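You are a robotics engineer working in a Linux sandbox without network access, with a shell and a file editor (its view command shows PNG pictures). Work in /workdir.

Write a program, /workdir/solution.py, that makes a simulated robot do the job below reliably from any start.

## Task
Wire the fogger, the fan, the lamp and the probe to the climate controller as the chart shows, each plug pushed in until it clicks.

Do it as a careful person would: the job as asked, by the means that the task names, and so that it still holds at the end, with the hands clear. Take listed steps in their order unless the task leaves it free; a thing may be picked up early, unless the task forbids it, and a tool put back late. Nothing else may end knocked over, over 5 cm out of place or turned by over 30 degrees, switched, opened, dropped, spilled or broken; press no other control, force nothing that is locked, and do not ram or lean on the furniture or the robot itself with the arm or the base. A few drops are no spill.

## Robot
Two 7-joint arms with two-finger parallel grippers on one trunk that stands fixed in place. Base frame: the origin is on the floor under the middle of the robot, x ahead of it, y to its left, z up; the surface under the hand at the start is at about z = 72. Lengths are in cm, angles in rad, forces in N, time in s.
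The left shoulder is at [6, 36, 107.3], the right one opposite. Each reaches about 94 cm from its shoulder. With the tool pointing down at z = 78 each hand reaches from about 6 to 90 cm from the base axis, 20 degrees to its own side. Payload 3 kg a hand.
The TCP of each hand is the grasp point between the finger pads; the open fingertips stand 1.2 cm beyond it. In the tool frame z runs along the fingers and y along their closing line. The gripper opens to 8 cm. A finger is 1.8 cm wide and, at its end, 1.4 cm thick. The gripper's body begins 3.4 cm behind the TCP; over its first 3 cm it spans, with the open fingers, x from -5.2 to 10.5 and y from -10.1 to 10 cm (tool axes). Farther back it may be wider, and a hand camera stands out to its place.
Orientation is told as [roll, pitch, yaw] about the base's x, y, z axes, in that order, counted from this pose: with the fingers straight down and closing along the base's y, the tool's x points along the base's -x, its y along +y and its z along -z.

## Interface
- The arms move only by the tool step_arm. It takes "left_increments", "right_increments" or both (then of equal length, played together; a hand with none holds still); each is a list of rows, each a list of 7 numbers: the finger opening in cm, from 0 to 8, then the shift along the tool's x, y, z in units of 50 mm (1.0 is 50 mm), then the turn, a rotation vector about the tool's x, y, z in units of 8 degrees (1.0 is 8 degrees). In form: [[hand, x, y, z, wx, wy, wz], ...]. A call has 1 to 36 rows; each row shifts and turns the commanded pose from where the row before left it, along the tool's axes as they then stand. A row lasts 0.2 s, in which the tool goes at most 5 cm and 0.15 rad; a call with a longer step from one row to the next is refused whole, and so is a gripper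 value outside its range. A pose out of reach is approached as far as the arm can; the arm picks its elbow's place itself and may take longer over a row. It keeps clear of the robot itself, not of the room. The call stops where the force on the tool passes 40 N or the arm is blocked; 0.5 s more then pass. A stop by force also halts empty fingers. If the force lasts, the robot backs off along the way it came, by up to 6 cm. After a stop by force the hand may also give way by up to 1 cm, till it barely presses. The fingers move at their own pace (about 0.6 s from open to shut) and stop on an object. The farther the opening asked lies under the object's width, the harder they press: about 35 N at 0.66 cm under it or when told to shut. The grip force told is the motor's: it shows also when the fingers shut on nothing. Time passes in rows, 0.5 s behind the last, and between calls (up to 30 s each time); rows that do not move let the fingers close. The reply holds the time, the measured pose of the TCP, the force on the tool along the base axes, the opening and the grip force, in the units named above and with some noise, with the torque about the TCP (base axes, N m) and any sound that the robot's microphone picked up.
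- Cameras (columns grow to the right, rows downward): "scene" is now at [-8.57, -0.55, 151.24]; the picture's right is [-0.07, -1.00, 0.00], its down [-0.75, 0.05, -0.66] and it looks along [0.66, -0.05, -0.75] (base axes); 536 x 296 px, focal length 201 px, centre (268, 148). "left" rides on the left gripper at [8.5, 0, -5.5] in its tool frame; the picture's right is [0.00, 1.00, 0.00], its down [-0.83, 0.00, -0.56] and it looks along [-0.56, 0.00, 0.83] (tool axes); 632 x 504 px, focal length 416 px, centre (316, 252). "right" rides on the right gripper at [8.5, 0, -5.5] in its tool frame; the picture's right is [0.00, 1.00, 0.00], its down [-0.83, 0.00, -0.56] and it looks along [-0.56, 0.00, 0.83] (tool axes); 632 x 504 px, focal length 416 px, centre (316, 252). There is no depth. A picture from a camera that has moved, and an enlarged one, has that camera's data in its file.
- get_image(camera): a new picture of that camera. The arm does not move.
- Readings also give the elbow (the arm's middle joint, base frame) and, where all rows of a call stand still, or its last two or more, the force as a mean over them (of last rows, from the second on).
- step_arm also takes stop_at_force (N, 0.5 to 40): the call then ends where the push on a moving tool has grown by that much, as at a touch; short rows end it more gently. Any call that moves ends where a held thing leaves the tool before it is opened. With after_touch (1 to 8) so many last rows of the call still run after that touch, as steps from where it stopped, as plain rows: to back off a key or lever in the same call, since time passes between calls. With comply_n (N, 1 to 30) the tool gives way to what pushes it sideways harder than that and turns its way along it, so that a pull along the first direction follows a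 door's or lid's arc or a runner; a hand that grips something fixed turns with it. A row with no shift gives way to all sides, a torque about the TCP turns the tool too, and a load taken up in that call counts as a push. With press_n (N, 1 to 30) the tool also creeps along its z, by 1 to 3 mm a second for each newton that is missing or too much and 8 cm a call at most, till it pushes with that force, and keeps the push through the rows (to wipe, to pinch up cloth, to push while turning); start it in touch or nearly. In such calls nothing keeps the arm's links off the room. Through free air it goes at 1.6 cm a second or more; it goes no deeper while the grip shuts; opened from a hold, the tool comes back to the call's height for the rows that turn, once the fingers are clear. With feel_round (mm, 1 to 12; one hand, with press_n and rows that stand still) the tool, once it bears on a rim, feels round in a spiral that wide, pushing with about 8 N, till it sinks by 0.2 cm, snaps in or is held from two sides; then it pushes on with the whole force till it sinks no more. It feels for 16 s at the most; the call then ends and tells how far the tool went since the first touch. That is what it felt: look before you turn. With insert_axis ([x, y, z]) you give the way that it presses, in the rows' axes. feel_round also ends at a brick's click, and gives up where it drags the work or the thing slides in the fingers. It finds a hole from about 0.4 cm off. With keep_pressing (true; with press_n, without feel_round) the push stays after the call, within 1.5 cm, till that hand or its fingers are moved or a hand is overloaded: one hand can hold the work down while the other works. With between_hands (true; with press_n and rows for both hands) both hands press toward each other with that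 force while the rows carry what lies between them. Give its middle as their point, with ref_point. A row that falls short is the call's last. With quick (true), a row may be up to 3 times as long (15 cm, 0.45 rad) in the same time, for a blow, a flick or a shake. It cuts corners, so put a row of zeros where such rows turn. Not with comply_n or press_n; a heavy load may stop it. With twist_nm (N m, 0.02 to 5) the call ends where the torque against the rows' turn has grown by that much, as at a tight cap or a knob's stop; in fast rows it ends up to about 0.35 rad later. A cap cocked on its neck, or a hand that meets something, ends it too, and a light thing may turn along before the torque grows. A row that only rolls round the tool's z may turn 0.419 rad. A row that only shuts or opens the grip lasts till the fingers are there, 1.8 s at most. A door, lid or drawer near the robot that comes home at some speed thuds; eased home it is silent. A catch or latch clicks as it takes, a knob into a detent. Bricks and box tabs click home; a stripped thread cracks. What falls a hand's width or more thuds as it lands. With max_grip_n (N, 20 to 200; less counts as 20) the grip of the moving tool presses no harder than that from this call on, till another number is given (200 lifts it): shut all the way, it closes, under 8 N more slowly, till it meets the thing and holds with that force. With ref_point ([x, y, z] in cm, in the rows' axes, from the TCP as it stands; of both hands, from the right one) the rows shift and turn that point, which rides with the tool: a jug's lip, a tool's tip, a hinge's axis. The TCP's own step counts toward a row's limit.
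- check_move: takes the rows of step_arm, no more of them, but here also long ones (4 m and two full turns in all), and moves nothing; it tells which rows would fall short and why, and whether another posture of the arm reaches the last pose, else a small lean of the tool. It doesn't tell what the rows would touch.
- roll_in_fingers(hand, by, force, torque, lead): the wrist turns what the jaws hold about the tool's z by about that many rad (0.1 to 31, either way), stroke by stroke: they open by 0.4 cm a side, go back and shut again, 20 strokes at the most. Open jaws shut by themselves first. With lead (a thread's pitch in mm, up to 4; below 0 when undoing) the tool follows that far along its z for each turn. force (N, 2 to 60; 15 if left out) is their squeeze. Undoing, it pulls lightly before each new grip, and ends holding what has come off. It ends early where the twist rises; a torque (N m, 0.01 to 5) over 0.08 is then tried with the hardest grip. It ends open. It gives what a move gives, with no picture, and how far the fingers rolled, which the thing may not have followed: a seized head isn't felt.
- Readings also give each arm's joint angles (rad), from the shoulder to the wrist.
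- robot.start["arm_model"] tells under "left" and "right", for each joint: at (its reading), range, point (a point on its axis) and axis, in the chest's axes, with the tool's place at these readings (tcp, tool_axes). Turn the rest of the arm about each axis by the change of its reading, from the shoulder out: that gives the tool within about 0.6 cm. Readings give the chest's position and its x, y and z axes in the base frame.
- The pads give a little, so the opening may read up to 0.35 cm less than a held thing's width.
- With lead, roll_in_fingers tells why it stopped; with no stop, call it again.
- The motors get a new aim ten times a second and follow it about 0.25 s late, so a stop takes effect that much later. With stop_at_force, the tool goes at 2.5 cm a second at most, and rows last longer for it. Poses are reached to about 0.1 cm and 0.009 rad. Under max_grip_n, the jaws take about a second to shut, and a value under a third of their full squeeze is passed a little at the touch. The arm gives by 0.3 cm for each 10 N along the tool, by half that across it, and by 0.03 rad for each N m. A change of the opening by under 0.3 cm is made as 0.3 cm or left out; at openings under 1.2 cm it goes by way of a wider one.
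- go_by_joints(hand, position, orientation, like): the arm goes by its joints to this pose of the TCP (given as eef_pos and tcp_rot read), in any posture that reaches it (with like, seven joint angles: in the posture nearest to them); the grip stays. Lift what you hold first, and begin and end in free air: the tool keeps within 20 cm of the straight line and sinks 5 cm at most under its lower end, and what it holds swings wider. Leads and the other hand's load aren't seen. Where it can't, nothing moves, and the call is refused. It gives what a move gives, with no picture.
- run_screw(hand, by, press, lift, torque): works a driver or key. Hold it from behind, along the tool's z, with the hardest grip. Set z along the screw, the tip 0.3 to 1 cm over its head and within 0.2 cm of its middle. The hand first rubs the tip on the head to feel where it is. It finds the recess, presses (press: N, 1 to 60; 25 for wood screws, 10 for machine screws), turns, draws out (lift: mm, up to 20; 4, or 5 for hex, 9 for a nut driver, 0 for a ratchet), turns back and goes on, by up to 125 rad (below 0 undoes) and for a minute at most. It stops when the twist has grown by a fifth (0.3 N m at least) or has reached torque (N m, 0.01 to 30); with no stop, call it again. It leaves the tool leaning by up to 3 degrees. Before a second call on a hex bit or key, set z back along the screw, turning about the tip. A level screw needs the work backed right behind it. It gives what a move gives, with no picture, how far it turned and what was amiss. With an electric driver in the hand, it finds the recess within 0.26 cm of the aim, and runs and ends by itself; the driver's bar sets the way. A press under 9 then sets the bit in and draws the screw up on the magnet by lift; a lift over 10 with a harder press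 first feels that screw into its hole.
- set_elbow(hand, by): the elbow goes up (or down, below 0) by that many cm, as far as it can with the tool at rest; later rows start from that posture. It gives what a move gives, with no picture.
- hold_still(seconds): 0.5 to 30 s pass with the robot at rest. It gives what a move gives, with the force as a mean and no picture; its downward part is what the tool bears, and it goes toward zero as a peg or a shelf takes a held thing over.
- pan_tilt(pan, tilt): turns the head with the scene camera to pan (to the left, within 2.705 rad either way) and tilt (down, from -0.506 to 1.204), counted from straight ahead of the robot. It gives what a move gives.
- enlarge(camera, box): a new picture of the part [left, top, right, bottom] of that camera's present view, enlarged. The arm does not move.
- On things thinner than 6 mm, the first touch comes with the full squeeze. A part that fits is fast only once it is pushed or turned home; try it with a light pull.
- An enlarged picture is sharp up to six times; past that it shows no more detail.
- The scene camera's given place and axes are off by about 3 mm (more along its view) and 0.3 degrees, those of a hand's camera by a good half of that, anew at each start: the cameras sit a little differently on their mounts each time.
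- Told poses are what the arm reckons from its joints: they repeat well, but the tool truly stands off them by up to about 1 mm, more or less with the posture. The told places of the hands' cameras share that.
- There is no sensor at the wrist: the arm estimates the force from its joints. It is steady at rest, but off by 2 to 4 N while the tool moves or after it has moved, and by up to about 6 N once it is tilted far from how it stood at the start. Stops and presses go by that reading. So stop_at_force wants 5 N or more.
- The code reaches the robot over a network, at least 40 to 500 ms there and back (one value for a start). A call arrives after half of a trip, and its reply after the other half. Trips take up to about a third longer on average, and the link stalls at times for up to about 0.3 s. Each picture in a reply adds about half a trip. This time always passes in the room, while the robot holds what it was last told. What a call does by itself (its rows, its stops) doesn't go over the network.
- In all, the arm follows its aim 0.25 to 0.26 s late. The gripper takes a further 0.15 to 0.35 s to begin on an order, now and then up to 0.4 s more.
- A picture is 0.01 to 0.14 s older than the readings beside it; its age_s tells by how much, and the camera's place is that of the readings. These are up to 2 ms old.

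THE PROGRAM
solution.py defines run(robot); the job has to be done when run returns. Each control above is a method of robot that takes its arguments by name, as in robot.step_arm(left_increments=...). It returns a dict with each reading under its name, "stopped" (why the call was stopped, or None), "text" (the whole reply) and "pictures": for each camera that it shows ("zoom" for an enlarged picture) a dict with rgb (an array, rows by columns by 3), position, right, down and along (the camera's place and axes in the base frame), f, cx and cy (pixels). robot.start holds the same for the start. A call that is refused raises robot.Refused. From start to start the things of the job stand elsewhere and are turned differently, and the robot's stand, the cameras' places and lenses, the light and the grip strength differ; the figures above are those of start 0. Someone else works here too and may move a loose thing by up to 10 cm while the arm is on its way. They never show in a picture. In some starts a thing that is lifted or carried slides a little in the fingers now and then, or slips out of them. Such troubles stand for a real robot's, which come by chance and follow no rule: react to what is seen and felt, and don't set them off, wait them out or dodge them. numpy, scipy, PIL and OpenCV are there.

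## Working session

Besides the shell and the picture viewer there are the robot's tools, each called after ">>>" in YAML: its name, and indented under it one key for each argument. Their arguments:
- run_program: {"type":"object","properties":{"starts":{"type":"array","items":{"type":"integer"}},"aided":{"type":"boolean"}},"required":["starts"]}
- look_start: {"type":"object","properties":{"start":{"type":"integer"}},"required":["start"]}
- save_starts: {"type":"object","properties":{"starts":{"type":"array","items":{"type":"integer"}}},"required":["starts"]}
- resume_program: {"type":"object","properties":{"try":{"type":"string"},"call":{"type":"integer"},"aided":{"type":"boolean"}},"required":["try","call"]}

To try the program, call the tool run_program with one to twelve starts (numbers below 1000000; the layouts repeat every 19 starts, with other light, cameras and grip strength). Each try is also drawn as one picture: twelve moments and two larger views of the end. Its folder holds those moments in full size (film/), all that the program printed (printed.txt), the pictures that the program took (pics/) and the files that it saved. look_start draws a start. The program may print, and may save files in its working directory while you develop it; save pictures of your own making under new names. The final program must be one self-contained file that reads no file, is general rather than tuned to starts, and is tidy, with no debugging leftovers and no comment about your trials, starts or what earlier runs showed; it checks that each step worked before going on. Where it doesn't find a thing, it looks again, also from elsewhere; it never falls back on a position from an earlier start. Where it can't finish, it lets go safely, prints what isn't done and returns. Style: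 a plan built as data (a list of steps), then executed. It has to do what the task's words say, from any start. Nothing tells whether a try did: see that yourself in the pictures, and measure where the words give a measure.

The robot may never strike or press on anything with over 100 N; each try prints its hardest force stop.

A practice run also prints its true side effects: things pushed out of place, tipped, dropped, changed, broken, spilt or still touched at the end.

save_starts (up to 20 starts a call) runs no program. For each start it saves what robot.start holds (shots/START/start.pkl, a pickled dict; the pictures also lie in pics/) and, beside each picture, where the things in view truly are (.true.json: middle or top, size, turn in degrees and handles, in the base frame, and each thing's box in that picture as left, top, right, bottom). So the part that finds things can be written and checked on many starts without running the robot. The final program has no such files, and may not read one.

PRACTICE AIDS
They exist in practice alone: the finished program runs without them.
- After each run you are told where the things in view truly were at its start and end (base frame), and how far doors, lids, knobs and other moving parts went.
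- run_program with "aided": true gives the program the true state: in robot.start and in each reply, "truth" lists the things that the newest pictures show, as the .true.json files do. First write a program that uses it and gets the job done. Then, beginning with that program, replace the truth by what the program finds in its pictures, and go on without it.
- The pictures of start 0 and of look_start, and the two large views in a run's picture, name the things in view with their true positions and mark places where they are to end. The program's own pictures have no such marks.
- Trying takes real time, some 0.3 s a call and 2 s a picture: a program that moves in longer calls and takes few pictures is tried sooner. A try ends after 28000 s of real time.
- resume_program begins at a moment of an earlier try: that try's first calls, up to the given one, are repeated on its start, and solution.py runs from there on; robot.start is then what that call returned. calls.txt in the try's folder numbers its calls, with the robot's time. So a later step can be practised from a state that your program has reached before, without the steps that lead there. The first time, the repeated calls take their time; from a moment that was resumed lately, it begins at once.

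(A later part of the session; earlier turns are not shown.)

View /workdir/tmp/sc0.png

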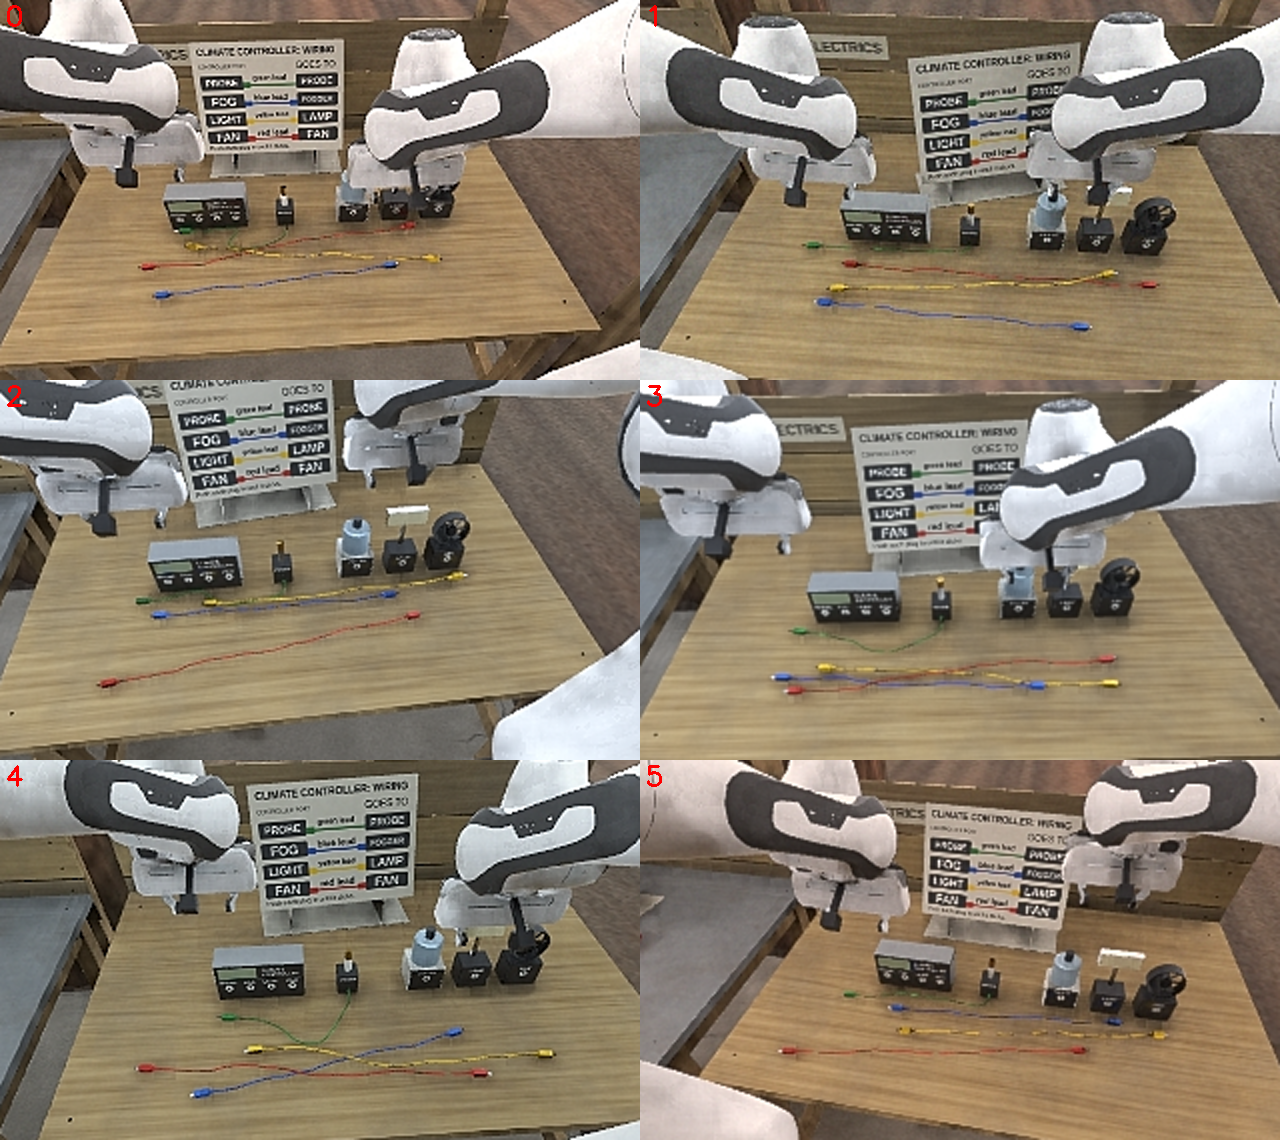

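View /workdir/tmp/sc6.png

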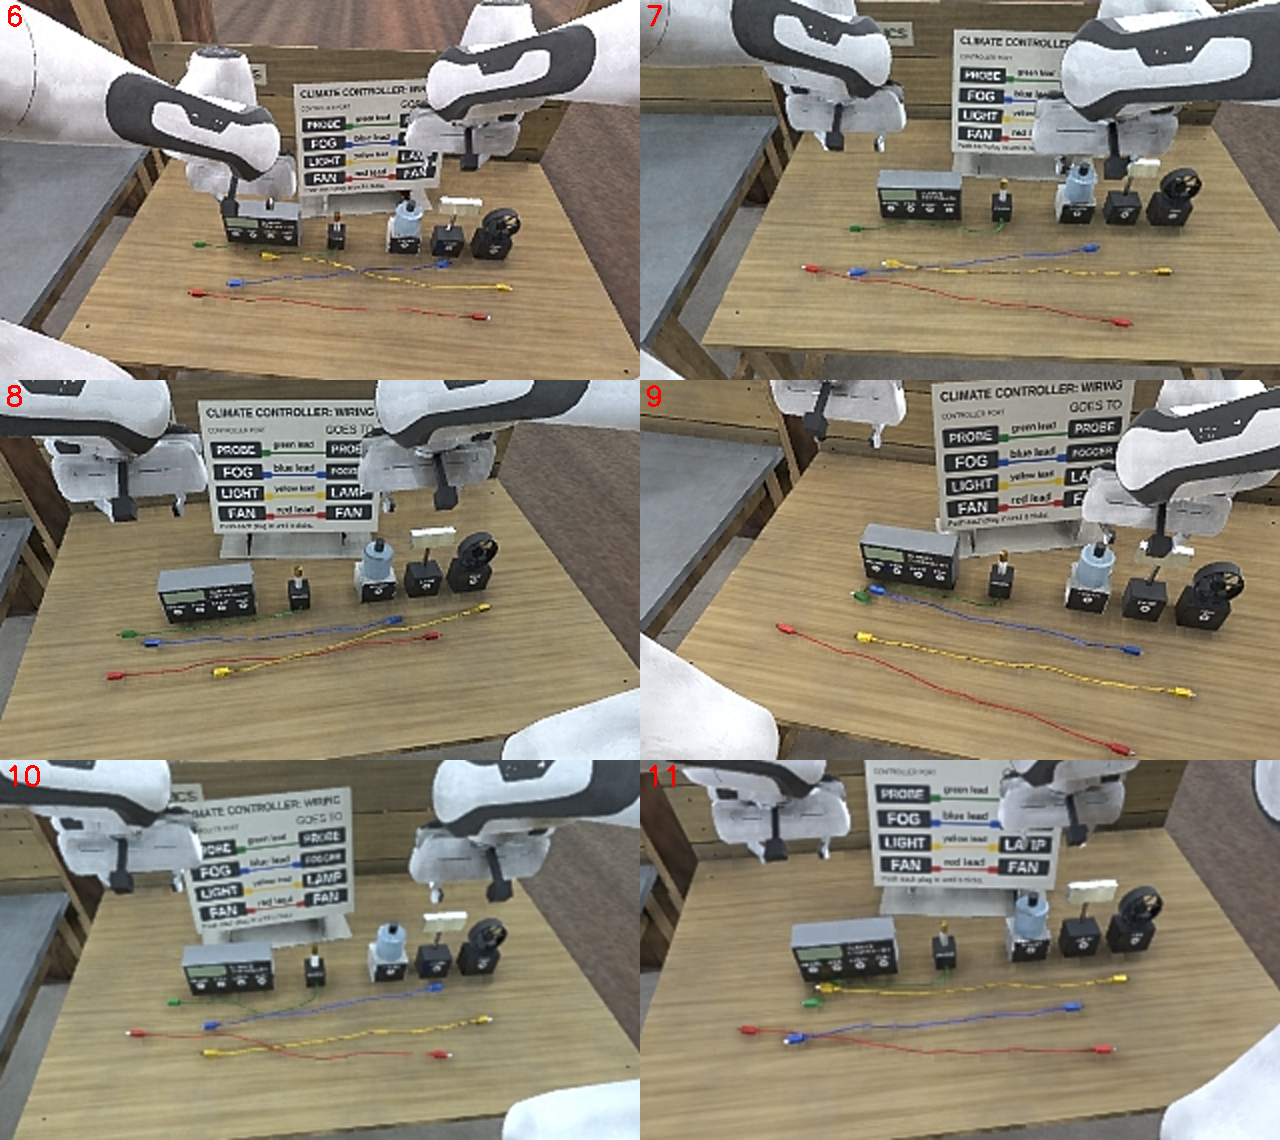

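View /workdir/tmp/sc12.png

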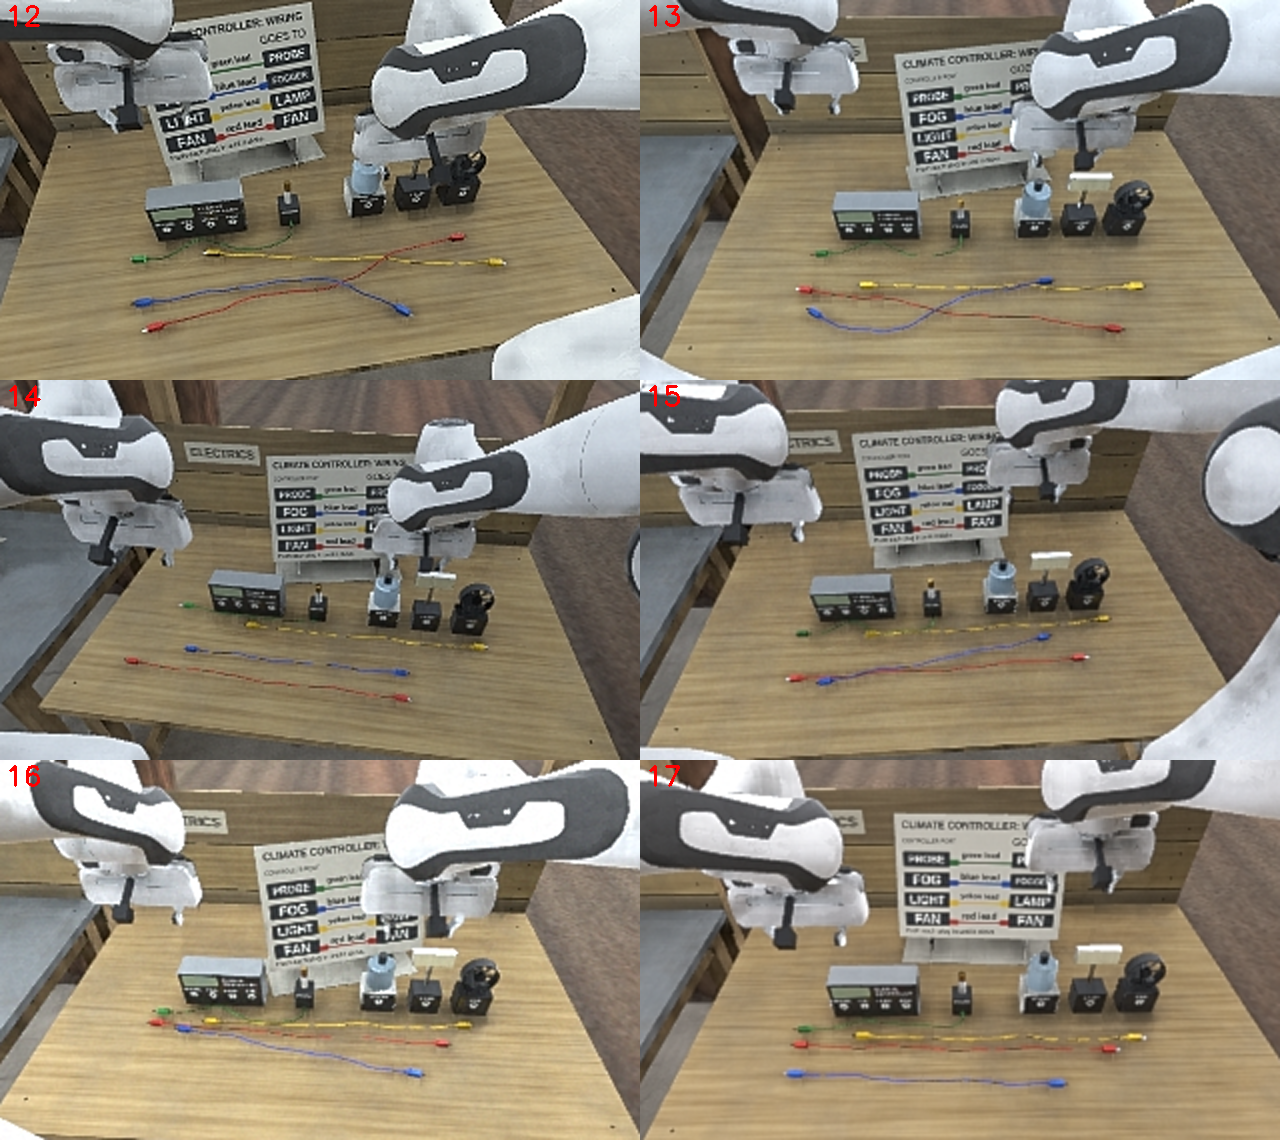

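```bash
cd /workdir; cat > tmp/mont2.py <<'E'
import pickle,numpy as np,cv2,sys,json
def load(i): return pickle.load(open(f'/workdir/shots/{i}/start.pkl','rb'))
ims=[]
for i in range(19):
    s=load(i)
    im=np.hstack([s['pictures'][c]['rgb'][::-1,::-1] for c in ('left','right')]).copy()
    cv2.putText(im,str(i),(5,25),0,0.9,(255,0,0),2)
    ims.append(im)
    T={}
    for c in ('scene','left','right'):
        for t in json.load(open(f'/workdir/shots/{i}/pics/000_{c}.true.json'))['things']:
            T[(t['name'],tuple(t['centre']))]=t
    print(i, s['left_eef_pos'], s['right_eef_pos'], s['chest position'], s['pictures']['left']['f'], s['pictures']['scene']['f'])
    for k,t in sorted(T.items()):
        if 'lead' not in k[0]: print('   ',k, t.get('yaw'), t.get('tilt'), t.get('size'), t.get('foot_top_z'))
for k in range(0,18,3):
    cv2.imwrite(f'/workdir/tmp/h{k}.png',np.vstack(ims[k:k+3])[...,::-1])
E
python3 tmp/mont2.py
```

```text
0 [51.33, 24.44, 107.31] [48.51, -20.33, 102.69] [-0.02, -0.0, 107.31] 416.3 200.8
    ('blue plug', (50.8, 32.1, 72.7)) 6.0 90 [1.4, 1.4, 5.0] [72.0, 73.4]
    ('blue plug', (56.6, -24.6, 72.7)) -174.0 90 [1.4, 1.4, 5.0] [72.0, 73.4]
    ('green plug', (72.5, 30.1, 72.7)) -4.0 90 [1.4, 1.4, 5.4] [72.0, 73.4]
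    ('red plug', (60.0, 37.3, 72.7)) 5.0 90 [1.4, 1.4, 5.0] [72.0, 73.4]
    ('red plug', (70.7, -32.6, 72.7)) -171.0 90 [1.4, 1.4, 5.0] [72.0, 73.4]
    ('yellow plug', (58.1, -36.2, 72.7)) 172.0 90 [1.4, 1.4, 5.0] [72.0, 73.4]
    ('yellow plug', (66.5, 27.0, 72.7)) -7.0 90 [1.4, 1.4, 5.0] [72.0, 73.4]
1 [47.34, 28.25, 102.27] [50.22, -17.46, 102.96] [0.01, 0.01, 107.31] 416.3 211.3
    ('blue plug', (41.2, -23.1, 72.7)) 178.0 90 [1.4, 1.4, 5.0] [72.0, 73.4]
    ('blue plug', (43.6, 33.8, 72.7)) -2.0 90 [1.4, 1.4, 5.0] [72.0, 73.4]
    ('green plug', (60.4, 41.6, 72.7)) 4.0 90 [1.4, 1.4, 5.4] [72.0, 73.4]
    ('red plug', (53.8, -40.4, 72.7)) -176.0 90 [1.4, 1.4, 5.0] [72.0, 73.4]
    ('red plug', (55.1, 30.4, 72.7)) -1.0 90 [1.4, 1.4, 5.0] [72.0, 73.4]
    ('wiring chart', (90.0, -2.8, 90.3)) -74.0 0 [42.0, 16.0, 36.6] [72.0, 108.6]
    ('yellow plug', (47.6, 31.9, 72.7)) 6.0 90 [1.4, 1.4, 5.0] [72.0, 73.4]
    ('yellow plug', (56.3, -31.3, 72.8)) -163.0 88 [1.4, 1.4, 5.0] [72.0, 73.6]
2 [50.27, 21.55, 107.52] [58.78, -24.96, 106.58] [-0.02, -0.02, 107.3] 416.3 210.4
    ('blue plug', (60.7, 27.7, 72.7)) 0.0 90 [1.4, 1.4, 5.0] [72.0, 73.4]
    ('blue plug', (60.8, -29.3, 72.7)) -180.0 90 [1.4, 1.4, 5.0] [72.0, 73.4]
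    ('green plug', (65.8, 32.6, 72.7)) 1.0 90 [1.4, 1.4, 5.4] [72.0, 73.4]
    ('red plug', (42.6, 36.7, 72.7)) 9.0 90 [1.4, 1.4, 5.0] [72.0, 73.4]
    ('red plug', (53.4, -33.5, 72.7)) -171.0 90 [1.4, 1.4, 5.0] [72.0, 73.4]
    ('yellow plug', (63.1, 15.4, 72.7)) -2.0 89 [1.4, 1.4, 5.0] [72.0, 73.5]
    ('yellow plug', (65.2, -48.5, 72.7)) -177.0 90 [1.4, 1.4, 5.0] [72.0, 73.4]
3 [50.52, 31.49, 108.65] [50.35, -15.32, 101.48] [0.01, -0.02, 107.27] 416.3 218.1
    ('blue plug', (47.5, -18.9, 72.7)) 176.0 90 [1.4, 1.4, 5.0] [72.0, 73.4]
    ('blue plug', (51.4, 37.8, 72.7)) -3.0 90 [1.4, 1.4, 5.0] [72.0, 73.4]
    ('green plug', (65.5, 37.3, 72.7)) -7.0 90 [1.4, 1.4, 5.4] [72.0, 73.4]
    ('red plug', (47.6, 34.2, 72.7)) 3.0 90 [1.4, 1.4, 5.0] [72.0, 73.4]
    ('red plug', (54.5, -36.1, 72.7)) -174.0 90 [1.4, 1.4, 5.0] [72.0, 73.4]
    ('yellow plug', (47.5, -35.0, 72.7)) 174.0 90 [1.4, 1.4, 5.0] [72.0, 73.4]
    ('yellow plug', (53.8, 28.5, 72.7)) -6.0 90 [1.4, 1.4, 5.0] [72.0, 73.4]
4 [60.94, 15.51, 104.44] [50.12, -33.6, 103.05] [-0.02, -0.01, 107.29] 416.3 223.4
    ('blue plug', (41.9, 19.9, 72.7)) 8.0 90 [1.4, 1.4, 5.0] [72.0, 73.4]
    ('blue plug', (54.0, -35.7, 72.7)) -167.0 90 [1.4, 1.4, 5.0] [72.0, 73.4]
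    ('green plug', (62.2, 16.1, 72.7)) -6.0 90 [1.4, 1.4, 5.4] [72.0, 73.4]
    ('red plug', (42.7, -37.9, 72.7)) 175.0 90 [1.4, 1.4, 5.0] [72.0, 73.4]
    ('red plug', (48.9, 32.4, 72.7)) -5.0 90 [1.4, 1.4, 5.0] [72.0, 73.4]
    ('yellow plug', (46.5, -53.5, 72.7)) 173.0 90 [1.4, 1.4, 5.0] [72.0, 73.4]
    ('yellow plug', (52.2, 9.3, 72.7)) 4.0 90 [1.4, 1.4, 5.0] [72.0, 73.4]
5 [49.64, 31.12, 106.98] [64.2, -15.12, 108.42] [0.01, 0.02, 107.31] 416.3 199.5
    ('blue plug', (59.8, 30.4, 72.7)) 6.0 90 [1.4, 1.4, 5.0] [72.0, 73.4]
    ('blue plug', (65.3, -26.3, 72.7)) -174.0 90 [1.4, 1.4, 5.0] [72.0, 73.4]
    ('green plug', (62.3, 45.1, 72.7)) 5.0 90 [1.4, 1.4, 5.4] [72.0, 73.4]
    ('yellow plug', (52.7, 26.2, 72.7)) 9.0 90 [1.4, 1.4, 5.0] [72.0, 73.4]
    ('yellow plug', (63.1, -36.9, 72.7)) -171.0 90 [1.4, 1.4, 5.0] [72.0, 73.4]
6 [47.32, 20.04, 102.02] [58.6, -20.81, 106.19] [0.02, 0.01, 107.31] 416.3 185.2
    ('blue plug', (48.5, 27.7, 72.7)) 11.0 90 [1.4, 1.4, 5.0] [72.0, 73.4]
    ('blue plug', (60.2, -27.9, 72.7)) -168.0 90 [1.4, 1.4, 5.0] [72.0, 73.4]
    ('green plug', (61.4, 41.3, 72.7)) 2.0 90 [1.4, 1.4, 5.4] [72.0, 73.4]
    ('red plug', (44.3, 36.6, 72.7)) 0.0 90 [1.4, 1.4, 5.0] [72.0, 73.4]
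    ('wiring chart', (87.6, -5.7, 90.3)) -79.0 0 [42.0, 16.0, 36.6] [72.0, 108.6]
    ('yellow plug', (53.5, -42.4, 72.7)) 178.0 90 [1.4, 1.4, 5.0] [72.0, 73.4]
    ('yellow plug', (58.8, 20.9, 72.7)) 1.0 90 [1.4, 1.4, 5.0] [72.0, 73.4]
7 [60.01, 22.47, 104.46] [48.6, -18.83, 108.92] [-0.01, 0.01, 107.3] 416.3 215.2
    ('blue plug', (54.6, 26.3, 72.7)) 9.0 90 [1.4, 1.4, 5.0] [72.0, 73.4]
    ('blue plug', (64.5, -29.8, 72.7)) -170.0 90 [1.4, 1.4, 5.0] [72.0, 73.4]
    ('green plug', (69.1, 29.6, 72.7)) 6.0 90 [1.4, 1.4, 5.4] [72.0, 73.4]
    ('red plug', (43.2, -32.7, 72.7)) 170.0 90 [1.4, 1.4, 5.0] [72.0, 73.4]
    ('red plug', (55.4, 37.2, 72.7)) -12.0 90 [1.4, 1.4, 5.0] [72.0, 73.4]
    ('yellow plug', (57.4, 18.4, 72.9)) -5.0 90 [1.4, 1.4, 5.0] [72.0, 73.8]
    ('yellow plug', (57.7, -45.6, 72.7)) -179.0 90 [1.4, 1.4, 5.0] [72.0, 73.4]
8 [52.03, 16.39, 111.0] [50.17, -26.5, 109.71] [-0.0, 0.01, 107.3] 416.3 219.4
    ('blue plug', (56.8, -30.0, 72.7)) -176.0 90 [1.4, 1.4, 5.0] [72.0, 73.4]
    ('blue plug', (57.8, 26.9, 72.7)) -3.0 90 [1.4, 1.4, 5.0] [72.0, 73.4]
    ('green plug', (61.3, 32.6, 72.7)) -6.0 90 [1.4, 1.4, 5.4] [72.0, 73.4]
    ('red plug', (49.8, 33.9, 72.7)) 1.0 90 [1.4, 1.4, 5.0] [72.0, 73.4]
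    ('red plug', (50.6, -36.9, 72.7)) -180.0 90 [1.4, 1.4, 5.0] [72.0, 73.4]
    ('yellow plug', (47.5, 11.2, 72.7)) 1.0 90 [1.4, 1.4, 5.0] [72.0, 73.4]
    ('yellow plug', (57.3, -51.9, 72.7)) -171.0 90 [1.4, 1.4, 5.0] [72.0, 73.4]
9 [58.9, 34.13, 110.18] [53.93, -15.17, 101.04] [-0.01, -0.02, 107.31] 416.3 233.2
    ('blue plug', (54.3, -22.2, 72.7)) 176.0 90 [1.4, 1.4, 5.0] [72.0, 73.4]
    ('blue plug', (59.7, 34.5, 72.7)) -8.0 90 [1.4, 1.4, 5.0] [72.0, 73.4]
    ('green plug', (57.2, 37.8, 72.7)) -23.0 90 [1.4, 1.4, 5.4] [72.0, 73.4]
    ('red plug', (31.6, -19.6, 72.7)) 169.0 90 [1.4, 1.4, 5.0] [72.0, 73.4]
    ('red plug', (44.9, 50.1, 72.7)) -11.0 90 [1.4, 1.4, 5.0] [72.0, 73.4]
    ('wiring chart', (88.0, 5.3, 90.3)) -70.0 0 [42.0, 16.0, 36.6] [72.0, 108.6]
    ('yellow plug', (45.9, -31.2, 72.7)) 180.0 90 [1.4, 1.4, 5.0] [72.0, 73.4]
    ('yellow plug', (46.2, 32.7, 72.7)) 0.0 90 [1.4, 1.4, 5.0] [72.0, 73.4]
10 [54.23, 21.35, 110.43] [47.97, -31.52, 109.68] [0.01, 0.0, 107.3] 416.3 206.7
    ('blue plug', (53.2, 18.2, 72.7)) 7.0 90 [1.4, 1.4, 5.0] [72.0, 73.4]
    ('blue plug', (59.8, -38.4, 72.7)) -173.0 90 [1.4, 1.4, 5.0] [72.0, 73.4]
    ('green plug', (61.5, 27.9, 72.7)) -7.0 90 [1.4, 1.4, 5.4] [72.0, 73.4]
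    ('red plug', (39.8, -33.7, 72.7)) 169.0 90 [1.4, 1.4, 5.0] [72.0, 73.4]
    ('red plug', (52.6, 35.1, 72.7)) -9.0 90 [1.4, 1.4, 5.0] [72.0, 73.4]
    ('yellow plug', (45.2, 17.5, 72.7)) -1.0 90 [1.4, 1.4, 5.0] [72.0, 73.4]
    ('yellow plug', (48.4, -46.3, 72.7)) -177.0 90 [1.4, 1.4, 5.0] [72.0, 73.4]
11 [64.14, 17.23, 103.78] [63.1, -27.51, 103.11] [0.02, 0.01, 107.31] 416.3 236.7
    ('blue plug', (48.1, 23.7, 72.7)) 6.0 88 [1.4, 1.4, 5.0] [72.0, 73.5]
    ('blue plug', (49.0, -33.1, 72.7)) 179.0 90 [1.4, 1.4, 5.0] [72.0, 73.4]
    ('green plug', (57.0, 21.6, 72.7)) -4.0 88 [1.4, 1.4, 5.4] [72.0, 73.5]
    ('red plug', (37.9, -36.1, 72.7)) 173.0 90 [1.4, 1.4, 5.0] [72.0, 73.4]
    ('red plug', (51.5, 33.4, 72.7)) -13.0 90 [1.4, 1.4, 5.0] [72.0, 73.4]
    ('wiring chart', (88.8, -15.6, 90.3)) -99.0 0 [42.0, 16.0, 36.6] [72.0, 108.6]
    ('yellow plug', (55.3, -45.4, 72.7)) 177.0 90 [1.4, 1.4, 5.0] [72.0, 73.4]
    ('yellow plug', (61.0, 18.1, 72.7)) -14.0 90 [1.4, 1.4, 5.0] [72.0, 73.4]
12 [51.73, 13.33, 111.89] [44.05, -26.83, 103.01] [-0.01, 0.0, 107.3] 416.3 219.5
    ('blue plug', (35.4, -27.7, 72.7)) 136.0 90 [1.4, 1.4, 5.0] [72.0, 73.4]
    ('blue plug', (46.4, 25.6, 72.7)) 0.0 90 [1.4, 1.4, 5.0] [72.0, 73.4]
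    ('green plug', (58.5, 27.5, 72.7)) -6.0 90 [1.4, 1.4, 5.4] [72.0, 73.4]
    ('red plug', (40.0, 22.8, 72.7)) 11.0 90 [1.4, 1.4, 5.0] [72.0, 73.4]
    ('red plug', (52.6, -46.2, 72.7)) -179.0 90 [1.4, 1.4, 5.0] [72.0, 73.4]
    ('yellow plug', (44.0, -51.9, 72.7)) 168.0 90 [1.4, 1.4, 5.0] [72.0, 73.4]
    ('yellow plug', (57.5, 10.7, 72.7)) -12.0 90 [1.4, 1.4, 5.0] [72.0, 73.4]
13 [62.3, 26.0, 110.7] [51.33, -21.02, 106.06] [0.01, -0.02, 107.29] 416.3 202.5
    ('blue plug', (48.7, -23.0, 72.9)) -173.0 90 [1.4, 1.4, 5.0] [72.0, 73.7]
    ('green plug', (58.5, 32.6, 72.7)) 7.0 90 [1.4, 1.4, 5.4] [72.0, 73.4]
    ('red plug', (35.7, -36.0, 72.7)) 171.0 90 [1.4, 1.4, 5.0] [72.0, 73.4]
    ('wiring chart', (90.6, -8.9, 90.3)) -78.0 0 [42.0, 16.0, 36.6] [72.0, 108.6]
    ('yellow plug', (46.9, -44.2, 72.7)) 179.0 90 [1.4, 1.4, 5.0] [72.0, 73.4]
    ('yellow plug', (48.4, 19.7, 72.7)) -1.0 90 [1.4, 1.4, 5.0] [72.0, 73.4]
14 [45.72, 40.42, 111.11] [62.87, -10.93, 102.17] [0.02, -0.01, 107.27] 416.3 193.6
    ('blue plug', (56.8, -12.1, 72.7)) 179.0 90 [1.4, 1.4, 5.0] [72.0, 73.4]
    ('blue plug', (57.6, 44.8, 72.7)) -1.0 90 [1.4, 1.4, 5.0] [72.0, 73.4]
    ('green plug', (74.6, 52.2, 72.7)) 0.0 90 [1.4, 1.4, 5.4] [72.0, 73.4]
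    ('red plug', (51.3, 58.7, 72.7)) -2.0 90 [1.4, 1.4, 5.0] [72.0, 73.4]
    ('yellow plug', (68.7, 30.4, 72.7)) 0.0 90 [1.4, 1.4, 5.0] [72.0, 73.4]
    ('yellow plug', (68.8, -33.5, 72.7)) -180.0 90 [1.4, 1.4, 5.0] [72.0, 73.4]
15 [48.6, 28.93, 111.52] [64.5, -20.85, 107.74] [0.0, 0.02, 107.28] 416.3 190.7
    ('blue plug', (43.4, 28.6, 72.7)) 9.0 88 [1.4, 1.4, 5.0] [72.0, 73.5]
    ('green plug', (59.1, 37.5, 72.7)) -2.0 90 [1.4, 1.4, 5.4] [72.0, 73.4]
    ('red plug', (44.7, 36.0, 72.7)) 3.0 90 [1.4, 1.4, 5.0] [72.0, 73.4]
    ('wiring chart', (94.5, -0.3, 90.3)) -86.0 0 [42.0, 16.0, 36.6] [72.0, 108.6]
    ('yellow plug', (57.9, 18.9, 72.7)) 1.0 90 [1.4, 1.4, 5.0] [72.0, 73.4]
    ('yellow plug', (59.4, -45.0, 72.7)) -179.0 90 [1.4, 1.4, 5.0] [72.0, 73.4]
16 [58.49, 34.74, 105.94] [51.1, -14.03, 110.48] [-0.0, -0.0, 107.3] 416.3 209.9
    ('blue plug', (49.0, -19.5, 72.7)) 169.0 90 [1.4, 1.4, 5.0] [72.0, 73.4]
    ('blue plug', (59.3, 36.4, 72.7)) -6.0 90 [1.4, 1.4, 5.0] [72.0, 73.4]
    ('green plug', (65.0, 43.5, 72.7)) 3.0 90 [1.4, 1.4, 5.4] [72.0, 73.4]
    ('red plug', (58.1, -27.2, 72.7)) 177.0 90 [1.4, 1.4, 5.0] [72.0, 73.4]
    ('red plug', (61.0, 43.8, 72.7)) 1.0 90 [1.4, 1.4, 5.0] [72.0, 73.4]
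    ('wiring chart', (86.5, -2.1, 90.3)) -73.0 0 [42.0, 16.0, 36.6] [72.0, 108.6]
    ('yellow plug', (62.2, 30.2, 72.7)) 2.0 90 [1.4, 1.4, 5.0] [72.0, 73.4]
    ('yellow plug', (64.2, -33.7, 72.7)) -178.0 90 [1.4, 1.4, 5.0] [72.0, 73.4]
17 [52.27, 22.66, 107.89] [61.81, -23.21, 111.39] [0.0, -0.01, 107.31] 416.3 223.6
    ('blue plug', (47.4, -22.7, 72.7)) 176.0 90 [1.4, 1.4, 5.0] [72.0, 73.4]
    ('blue plug', (51.0, 34.1, 72.7)) -4.0 90 [1.4, 1.4, 5.0] [72.0, 73.4]
    ('green plug', (64.3, 35.1, 72.7)) 3.0 90 [1.4, 1.4, 5.4] [72.0, 73.4]
    ('red plug', (56.6, -36.4, 72.7)) 178.0 90 [1.4, 1.4, 5.0] [72.0, 73.4]
    ('red plug', (59.3, 34.5, 72.7)) -2.0 90 [1.4, 1.4, 5.0] [72.0, 73.4]
    ('wiring chart', (96.6, -8.2, 90.3)) -93.0 0 [42.0, 16.0, 36.6] [72.0, 108.6]
    ('yellow plug', (60.0, -43.3, 72.7)) 178.0 90 [1.4, 1.4, 5.0] [72.0, 73.4]
    ('yellow plug', (61.8, 20.6, 72.7)) -2.0 90 [1.4, 1.4, 5.0] [72.0, 73.4]
18 [59.51, 19.91, 111.36] [55.78, -36.26, 110.61] [-0.01, -0.01, 107.28] 416.3 233.7
    ('blue plug', (49.2, 27.3, 72.7)) 5.0 90 [1.4, 1.4, 5.0] [72.0, 73.4]
    ('blue plug', (54.3, -29.2, 72.7)) -174.0 90 [1.4, 1.4, 5.0] [72.0, 73.4]
    ('green plug', (69.5, 28.6, 72.7)) 5.0 90 [1.4, 1.4, 5.4] [72.0, 73.4]
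    ('red plug', (48.2, -41.8, 72.7)) 168.0 90 [1.4, 1.4, 5.0] [72.0, 73.4]
    ('red plug', (62.1, 27.4, 72.7)) -11.0 90 [1.4, 1.4, 5.0] [72.0, 73.4]
    ('yellow plug', (51.9, 7.6, 72.7)) 1.0 90 [1.4, 1.4, 5.0] [72.0, 73.4]
    ('yellow plug', (63.1, -55.2, 72.7)) -170.0 90 [1.4, 1.4, 5.0] [72.0, 73.4]
```

View /workdir/tmp/h0.png

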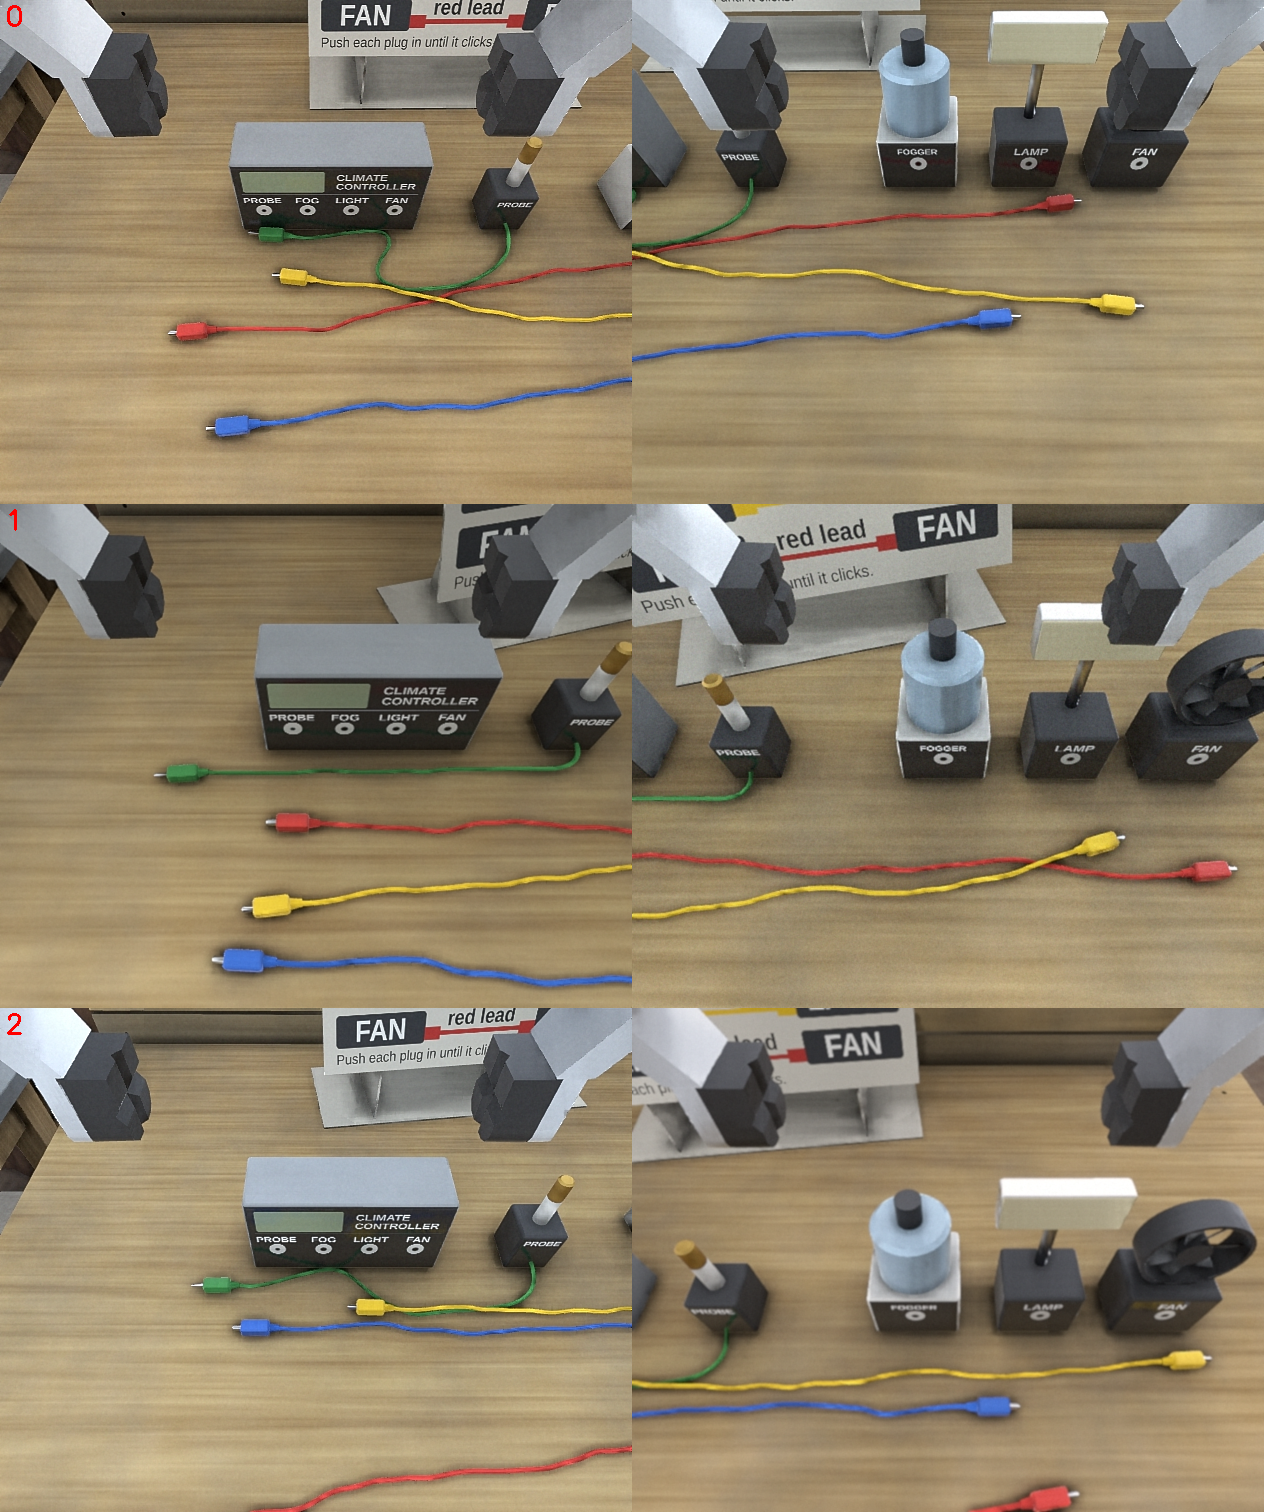

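```bash
cd /workdir; mkdir -p dev; cat > dev/lib0.py <<'E'
import numpy as np, cv2, pickle, time, os
from scipy.spatial.transform import Rotation as Rot
R0 = np.diag([-1.0, 1.0, -1.0])
D = np.pi / 180
def rpy2R(r): return Rot.from_euler('xyz', r).as_matrix() @ R0
def R2rpy(R): return Rot.from_matrix(R @ R0).as_euler('xyz')
def ori(yaw, pitch=0.0):
    "pitch about tool y (deg), then yaw about base z (deg)"
    return Rot.from_euler('z', yaw * D).as_matrix() @ R0 @ Rot.from_euler('y', pitch * D).as_matrix()
class Bot:
    def __init__(s, robot):
        s.r = robot; s.last = robot.start; s.grip = {'left': 8.0, 'right': 8.0}; s.log = []
    def pose(s, h): return np.array(s.last[h + '_eef_pos'], float), rpy2R(s.last[h + '_tcp_rot'])
    def rows(s, h, p, R, g=None, step=4.0, turn=0.14, frm=None):
        p0, Ra = frm or s.pose(h)
        g = s.grip[h] if g is None else g
        rv = Rot.from_matrix(Ra.T @ R).as_rotvec()
        n = max(1, int(np.ceil(max(np.linalg.norm(p - p0) / step, np.linalg.norm(rv) / turn))))
        out = []
        for i in range(n):
            Ri = Ra @ Rot.from_rotvec(rv * i / n).as_matrix()
            out.append([g] + list(Ri.T @ (p - p0) / n / 5.0) + list(rv / n / (8 * D)))
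        return [[float(v) for v in r] for r in out]
    def call(s, name, **kw):
        t = time.time()
        r = getattr(s.r, name)(**kw)
        if 'left_eef_pos' in r: s.last = r
        s.dt = time.time() - t
        return r
    def move(s, h, p, R, g=None, step=4.0, turn=0.14, hold=0, **kw):
        p = np.array(p, float)
        if g is not None: s.grip[h] = g
        rows = s.rows(h, p, R, g, step, turn) + [[s.grip[h], 0, 0, 0, 0, 0, 0]] * hold
        while rows:
            r = s.call('step_arm', **{h + '_increments': rows[:36]}, **kw); rows = rows[36:]
            if r['stopped']: break
        q, Q = s.pose(h)
        print(h, 'to', np.round(p, 2), 'at', q, 'ang err %.3f' % np.linalg.norm(Rot.from_matrix(Q.T @ R).as_rotvec()), 'F', r[h + '_force'], 'w', r[h + '_gripper_width'], r['stopped'], 'pics', list(r.get('pictures', {})), 'j', r[h + '_joint angles'], 't', r['t'], 'real %.1f' % s.dt)
        return r
    def snap(s, cam, tag):
        r = s.call('get_image', camera=cam)
        s.log.append((tag, cam, r['pictures'][cam], {k: v for k, v in s.last.items() if k != 'pictures'}))
        return r['pictures'][cam]
    def zoom(s, cam, box, tag):
        r = s.call('enlarge', camera=cam, box=box)
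        s.log.append((tag, cam, r['pictures']['zoom'], {k: v for k, v in s.last.items() if k != 'pictures'}))
        return r['pictures']['zoom']
    def save(s):
        pickle.dump(s.log, open('log.pkl', 'wb'))
E
cat > dev/e1.py <<'E'
def run(robot):
    b = Bot(robot)
    r = b.move('left', [62, 22, 92], ori(0))
    print(r['text']); print(r.keys())
    r = b.call('get_image', camera='left'); print(r['text'], r.keys(), b.dt)
    b.snap('left', 'ctl1')
    b.move('left', [62, 22, 85], ori(0, 15)); b.snap('left', 'ctl2')
    b.move('left', [55, 22, 85], ori(0, -20)); b.snap('left', 'ctl3')
    z = b.zoom('left', [200, 200, 420, 380], 'ctl3z'); print({k: (v if k != 'rgb' else v.shape) for k, v in z.items()}, b.dt)
    b.move('left', [50, 20, 100], ori(0))
    b.move('right', [55, -28, 88], ori(0, -20)); b.snap('right', 'dev1')
    b.move('right', [55, -18, 88], ori(0, -20)); b.snap('right', 'dev2')
    b.move('right', [55, -38, 88], ori(0, -20)); b.snap('right', 'dev3')
    b.move('right', [60, -28, 100], ori(0, 0)); b.snap('right', 'dev4')
    b.move('right', [50, -18, 100], ori(0, 0))
    b.move('right', [50, -12, 104], ori(90, -50)); b.snap('right', 'side')
    b.snap('scene', 'sc')
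    b.save()
E
cat dev/lib0.py dev/e1.py > solution.py; python3 -c "
import solution as s, numpy as np
print(s.ori(0,-20).round(2)); print(s.ori(90,-50).round(2))"
```

```text
[[-0.94  0.    0.34]
 [ 0.    1.    0.  ]
 [-0.34  0.   -0.94]]
[[-0.   -1.    0.  ]
 [-0.64  0.    0.77]
 [-0.77  0.   -0.64]]
```

>>> run_program:
  starts: [0]
  aided: true

```text
start 0: the program ran to its end; ended at 20 s after 21 calls; force stops 0; side effects: none; picture: runs/003_start0/film.png
truly, at the start (base frame, cm): blue lead middle [53.8, 3.8, 72.2]; blue plug middle [50.8, 32.1, 72.7], turned 6.0 degrees; blue plug middle [56.6, -24.6, 72.7], turned -174.0 degrees; yellow lead middle [62.0, -4.5, 72.3]; yellow plug middle [66.5, 27.0, 72.7], turned -7.0 degrees; yellow plug middle [58.1, -36.2, 72.7], turned 172.0 degrees; red lead middle [65.6, 2.4, 72.2]; red plug middle [60.0, 37.3, 72.7], turned 5.0 degrees; red plug middle [70.7, -32.6, 72.7], turned -171.0 degrees; green lead middle [69.4, 13.7, 72.4]; green plug middle [72.5, 30.1, 72.7], turned -4.0 degrees
truly, at the end (base frame, cm): blue lead middle [53.8, 3.8, 72.2]; blue plug middle [50.8, 32.1, 72.7], turned 6.0 degrees; yellow lead middle [62.0, -4.5, 72.3]; yellow plug middle [66.5, 27.0, 72.7], turned -7.0 degrees; red lead middle [65.6, 2.4, 72.2]; red plug middle [60.0, 37.3, 72.7], turned 5.0 degrees; green lead middle [69.4, 13.7, 72.4]; green plug middle [72.5, 30.1, 72.7], turned -4.0 degrees
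8, -1.92]
chest position: [-0.04, -0.0, 107.31]
chest axes: [[1.0, 0.0, 0.0002], [0.0, 1.0, 0.0], [-0.0002, 0.0, 1.0]]
head pan, tilt: [-0.07, 0.843]
dict_keys(['stopped', 'text', 't', 'left_eef_pos', 'left_tcp_rot', 'left_force', 'left_moment', 'left_gripper_width', 'left_gripper_force', 'left_joint angles', 'left_elbow', 'right_eef_pos', 'right_tcp_rot', 'right_force', 'right_moment', 'right_gripper_width', 'right_gripper_force', 'right_joint angles', 'right_elbow', "left joints allow a turn about the tool's z of", 'chest position', 'chest axes', 'head pan, tilt', 'truth', 'pictures'])
taken dict_keys(['stopped', 'text', 'taken', 'truth', 'pictures']) 0.5871372222900391
left to [62. 22. 85.] at [62.01 22.04 85.02] ang err 0.007 F [-1.2, 0.1, 2.1] w 8.0 None pics [] j [0.094, 0.524, 0.145, 1.904, -0.019, 0.969, 0.243] t 3.1 real 0.7
left to [55. 22. 85.] at [55.02 21.96 84.99] ang err 0.004 F [0.0, 0.2, -0.7] w 8.0 None pics [] j [0.504, 0.274, -0.29, 2.536, -0.539, 0.0, 0.771] t 4.9 real 1.0
{'position': array([45.15, 21.93, 87.28]), 'right': array([4.5e-03, 1.0e+00, 4.0e-04]), 'down': array([ 0.5862, -0.0029,  0.8102]), 'along': array([ 0.8102, -0.0034, -0.5862]), 'f': 1165.6, 'cx': 332.8, 'cy': 145.6, 'age_s': 0.089, 'rgb': (504, 632, 3)} 0.4274604320526123
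left to [ 50.  20. 100.] at [ 50.05  19.98 100.03] ang err 0.002 F [-0.1, -0.8, -1.4] w 8.0 None pics [] j [0.295, -0.141, 0.054, 2.429, 0.009, 0.853, 0.342] t 6.9 real 0.8
right to [ 55. -28.  88.] at [ 54.95 -28.02  87.93] ang err 0.002 F [0.1, 0.5, -1.7] w 8.0 None pics [] j [0.134, 0.152, -0.047, 2.601, -0.501, 0.045, 0.588] t 8.7 real 0.9
right to [ 55. -18.  88.] at [ 55.09 -17.9   88.08] ang err 0.003 F [-0.2, 0.1, -1.5] w 8.0 None pics [] j [0.389, 0.201, -0.094, 2.491, -0.625, 0.145, 0.902] t 10.3 real 0.8
right to [ 55. -38.  88.] at [ 54.96 -38.01  87.89] ang err 0.003 F [-0.5, 1.0, -1.0] w 8.0 None pics [] j [-0.314, 0.145, 0.232, 2.644, -0.169, 0.01, 0.075] t 12.4 real 1.1
right to [ 60. -28. 100.] at [ 60.01 -28.03 100.06] ang err 0.003 F [0.8, -2.0, -0.6] w 8.0 None pics [] j [-0.227, 0.082, 0.379, 2.164, -0.04, 0.904, 0.178] t 14.4 real 0.9
right to [ 50. -18. 100.] at [ 50.   -18.08  99.97] ang err 0.005 F [1.1, -1.3, -1.6] w 8.0 None pics [] j [-0.101, -0.138, 0.485, 2.409, 0.082, 0.857, 0.33] t 16.0 real 0.8
right to [ 50. -12. 104.] at [ 49.95 -11.95 104.05] ang err 0.009 F [3.5, -0.5, -2.6] w 8.0 None pics [] j [0.271, -0.147, 0.017, 2.442, 1.141, 0.946, -2.056] t 19.3 real 1.8
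```

```bash
cd /workdir; ls -R runs/003_start0 | head -70; cat runs/003_start0/printed.txt | head -30; cat runs/003_start0/calls.txt | cut -c1-200 | head; cat > tmp/show.py <<'E'
import pickle,sys,cv2,numpy as np
L=pickle.load(open(sys.argv[1],'rb'))
tags=sys.argv[3:] 
ims=[]
for tag,cam,p,r in L:
    if tags and not any(tag==t or (t.endswith('*') and tag.startswith(t[:-1])) for t in tags): continue
    im=p['rgb']
    if cam!='scene': im=im[::-1,::-1]
    im=np.ascontiguousarray(cv2.resize(np.ascontiguousarray(im),(632,504)))
    cv2.putText(im,tag,(5,25),0,0.8,(255,0,0),2); ims.append(im)
n=2 if len(ims)<=4 else 3
while len(ims)%n: ims.append(ims[0]*0)
cv2.imwrite(sys.argv[2],np.vstack([np.hstack(ims[i:i+n]) for i in range(0,len(ims),n)])[...,::-1])
E
python3 tmp/show.py runs/003_start0/log.pkl tmp/a.png
```

```text
runs/003_start0:
calls.txt
film
film.png
log.pkl
pics
printed.txt
solution.py

runs/003_start0/film:
00_0s.png
01_0s.png
02_5s.png
03_5s.png
04_10s.png
05_10s.png
06_16s.png
07_16s.png
08_20s.png
09_20s.png
10_20s.png
11_20s.png

runs/003_start0/pics:
000_left.json
000_left.png
000_right.json
000_right.png
000_scene.json
000_scene.png
002_left.json
002_left.png
003_left.json
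003_left.png
005_left.json
005_left.png
007_left.json
007_left.png
009_zoom.json
009_zoom.png
012_right.json
012_right.png
015_right.json
015_right.png
017_right.json
017_right.png
019_right.json
019_right.png
023_right.json
023_right.png
024_scene.json
024_scene.png
left to [62. 22. 92.] at [62.02 21.96 92.02] ang err 0.004 F [-0.4, 0.0, 3.1] w 8.0 None pics [] j [0.106, 0.29, 0.141, 2.105, -0.059, 0.754, 0.288] t 1.6 real 0.9
t: 1.6
left_eef_pos: [62.02, 21.96, 92.02]
left_tcp_rot: [0.0, 0.004, 0.002]
left_force: [-0.4, 0.0, 3.1]
left_moment: [-0.07, -0.08, 0.13]
left_gripper_width: 8.0
left_gripper_force: 0.0
left_joint angles: [0.106, 0.29, 0.141, 2.105, -0.059, 0.754, 0.288]
left_elbow: [22.61, 33.01, 135.19]
right_eef_pos: [48.49, -20.33, 102.69]
right_tcp_rot: [0.0, 0.0, 0.0]
right_force: [-0.2, -1.5, -0.6]
right_moment: [0.2, -0.01, 0.01]
right_gripper_width: 8.0
right_gripper_force: 0.1
right_joint angles: [0.218, -0.23, 0.133, 2.445, 0.038, 0.923, 0.325]
right_elbow: [6.48, -34.8, 139.9]
left joints allow a turn about the tool's z of: [4.538, -1.92]
chest position: [-0.04, -0.0, 107.31]
chest axes: [[1.0, 0.0, 0.0002], [0.0, 1.0, 0.0], [-0.0002, 0.0, 1.0]]
head pan, tilt: [-0.07, 0.843]
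dict_keys(['stopped', 'text', 't', 'left_eef_pos', 'left_tcp_rot', 'left_force', 'left_moment', 'left_gripper_width', 'left_gripper_force', 'left_joint angles', 'left_elbow', 'right_eef_pos', 'right_tcp_rot', 'right_force', 'right_moment', 'right_gripper_width', 'right_gripper_force', 'right_joint angles', 'right_elbow', "left joints allow a turn about the tool's z of", 'chest position', 'chest axes', 'head pan, tilt', 'truth', 'pictures'])
taken dict_keys(['stopped', 'text', 'taken', 'truth', 'pictures']) 0.5871372222900391
left to [62. 22. 85.] at [62.01 22.04 85.02] ang err 0.007 F [-1.2, 0.1, 2.1] w 8.0 None pics [] j [0.094, 0.524, 0.145, 1.904, -0.019, 0.969, 0.243] t 3.1 real 0.7
left to [55. 22. 85.] at [55.02 21.96 84.99] ang err 0.004 F [0.0, 0.2, -0.7] w 8.0 None pics [] j [0.504, 0.274, -0.29, 2.536, -0.539, 0.0, 0.771] t 4.9 real 1.0
{'position': array([45.15, 21.93, 87.28]), 'right': array([4.5e-03, 1.0e+00, 4.0e-04]), 'down': array([ 0.5862, -0.0029,  0.8102]), 'along': array([ 0.8102, -0.0034, -0.5862]), 'f': 1165.6, 'cx': 332.8, 'cy': 145.6, 'age_s': 0.089, 'rgb': (504, 632, 3)} 0.4274604320526123
left to [ 50.  20. 100.] at [ 50.05  19.98 100.03] ang err 0.002 F [-0.1, -0.8, -1.4] w 8.0 None pics [] j [0.295, -0.141, 0.054, 2.429, 0.009, 0.853, 0.342] t 6.9 real 0.8
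right to [ 55. -28.  88.] at [ 54.95 -28.02  87.93] ang err 0.002 F [0.1, 0.5, -1.7] w 8.0 None pics [] j [0.134, 0.152, -0.047, 2.601, -0.501, 0.045, 0.588] t 8.7 real 0.9
right to [ 55. -18.  88.] at [ 55.09 -17.9   88.08] ang err 0.003 F [-0.2, 0.1, -1.5] w 8.0 None pics [] j [0.389, 0.201, -0.094, 2.491, -0.625, 0.145, 0.902] t 10.3 real 0.8
1 1.6 s step_arm
2 1.8 s get_image
3 2.0 s get_image
4 3.1 s step_arm
5 3.2 s get_image
6 4.9 s step_arm
7 5.1 s get_image
8 5.3 s enlarge
9 6.9 s step_arm
10 8.7 s step_arm
```

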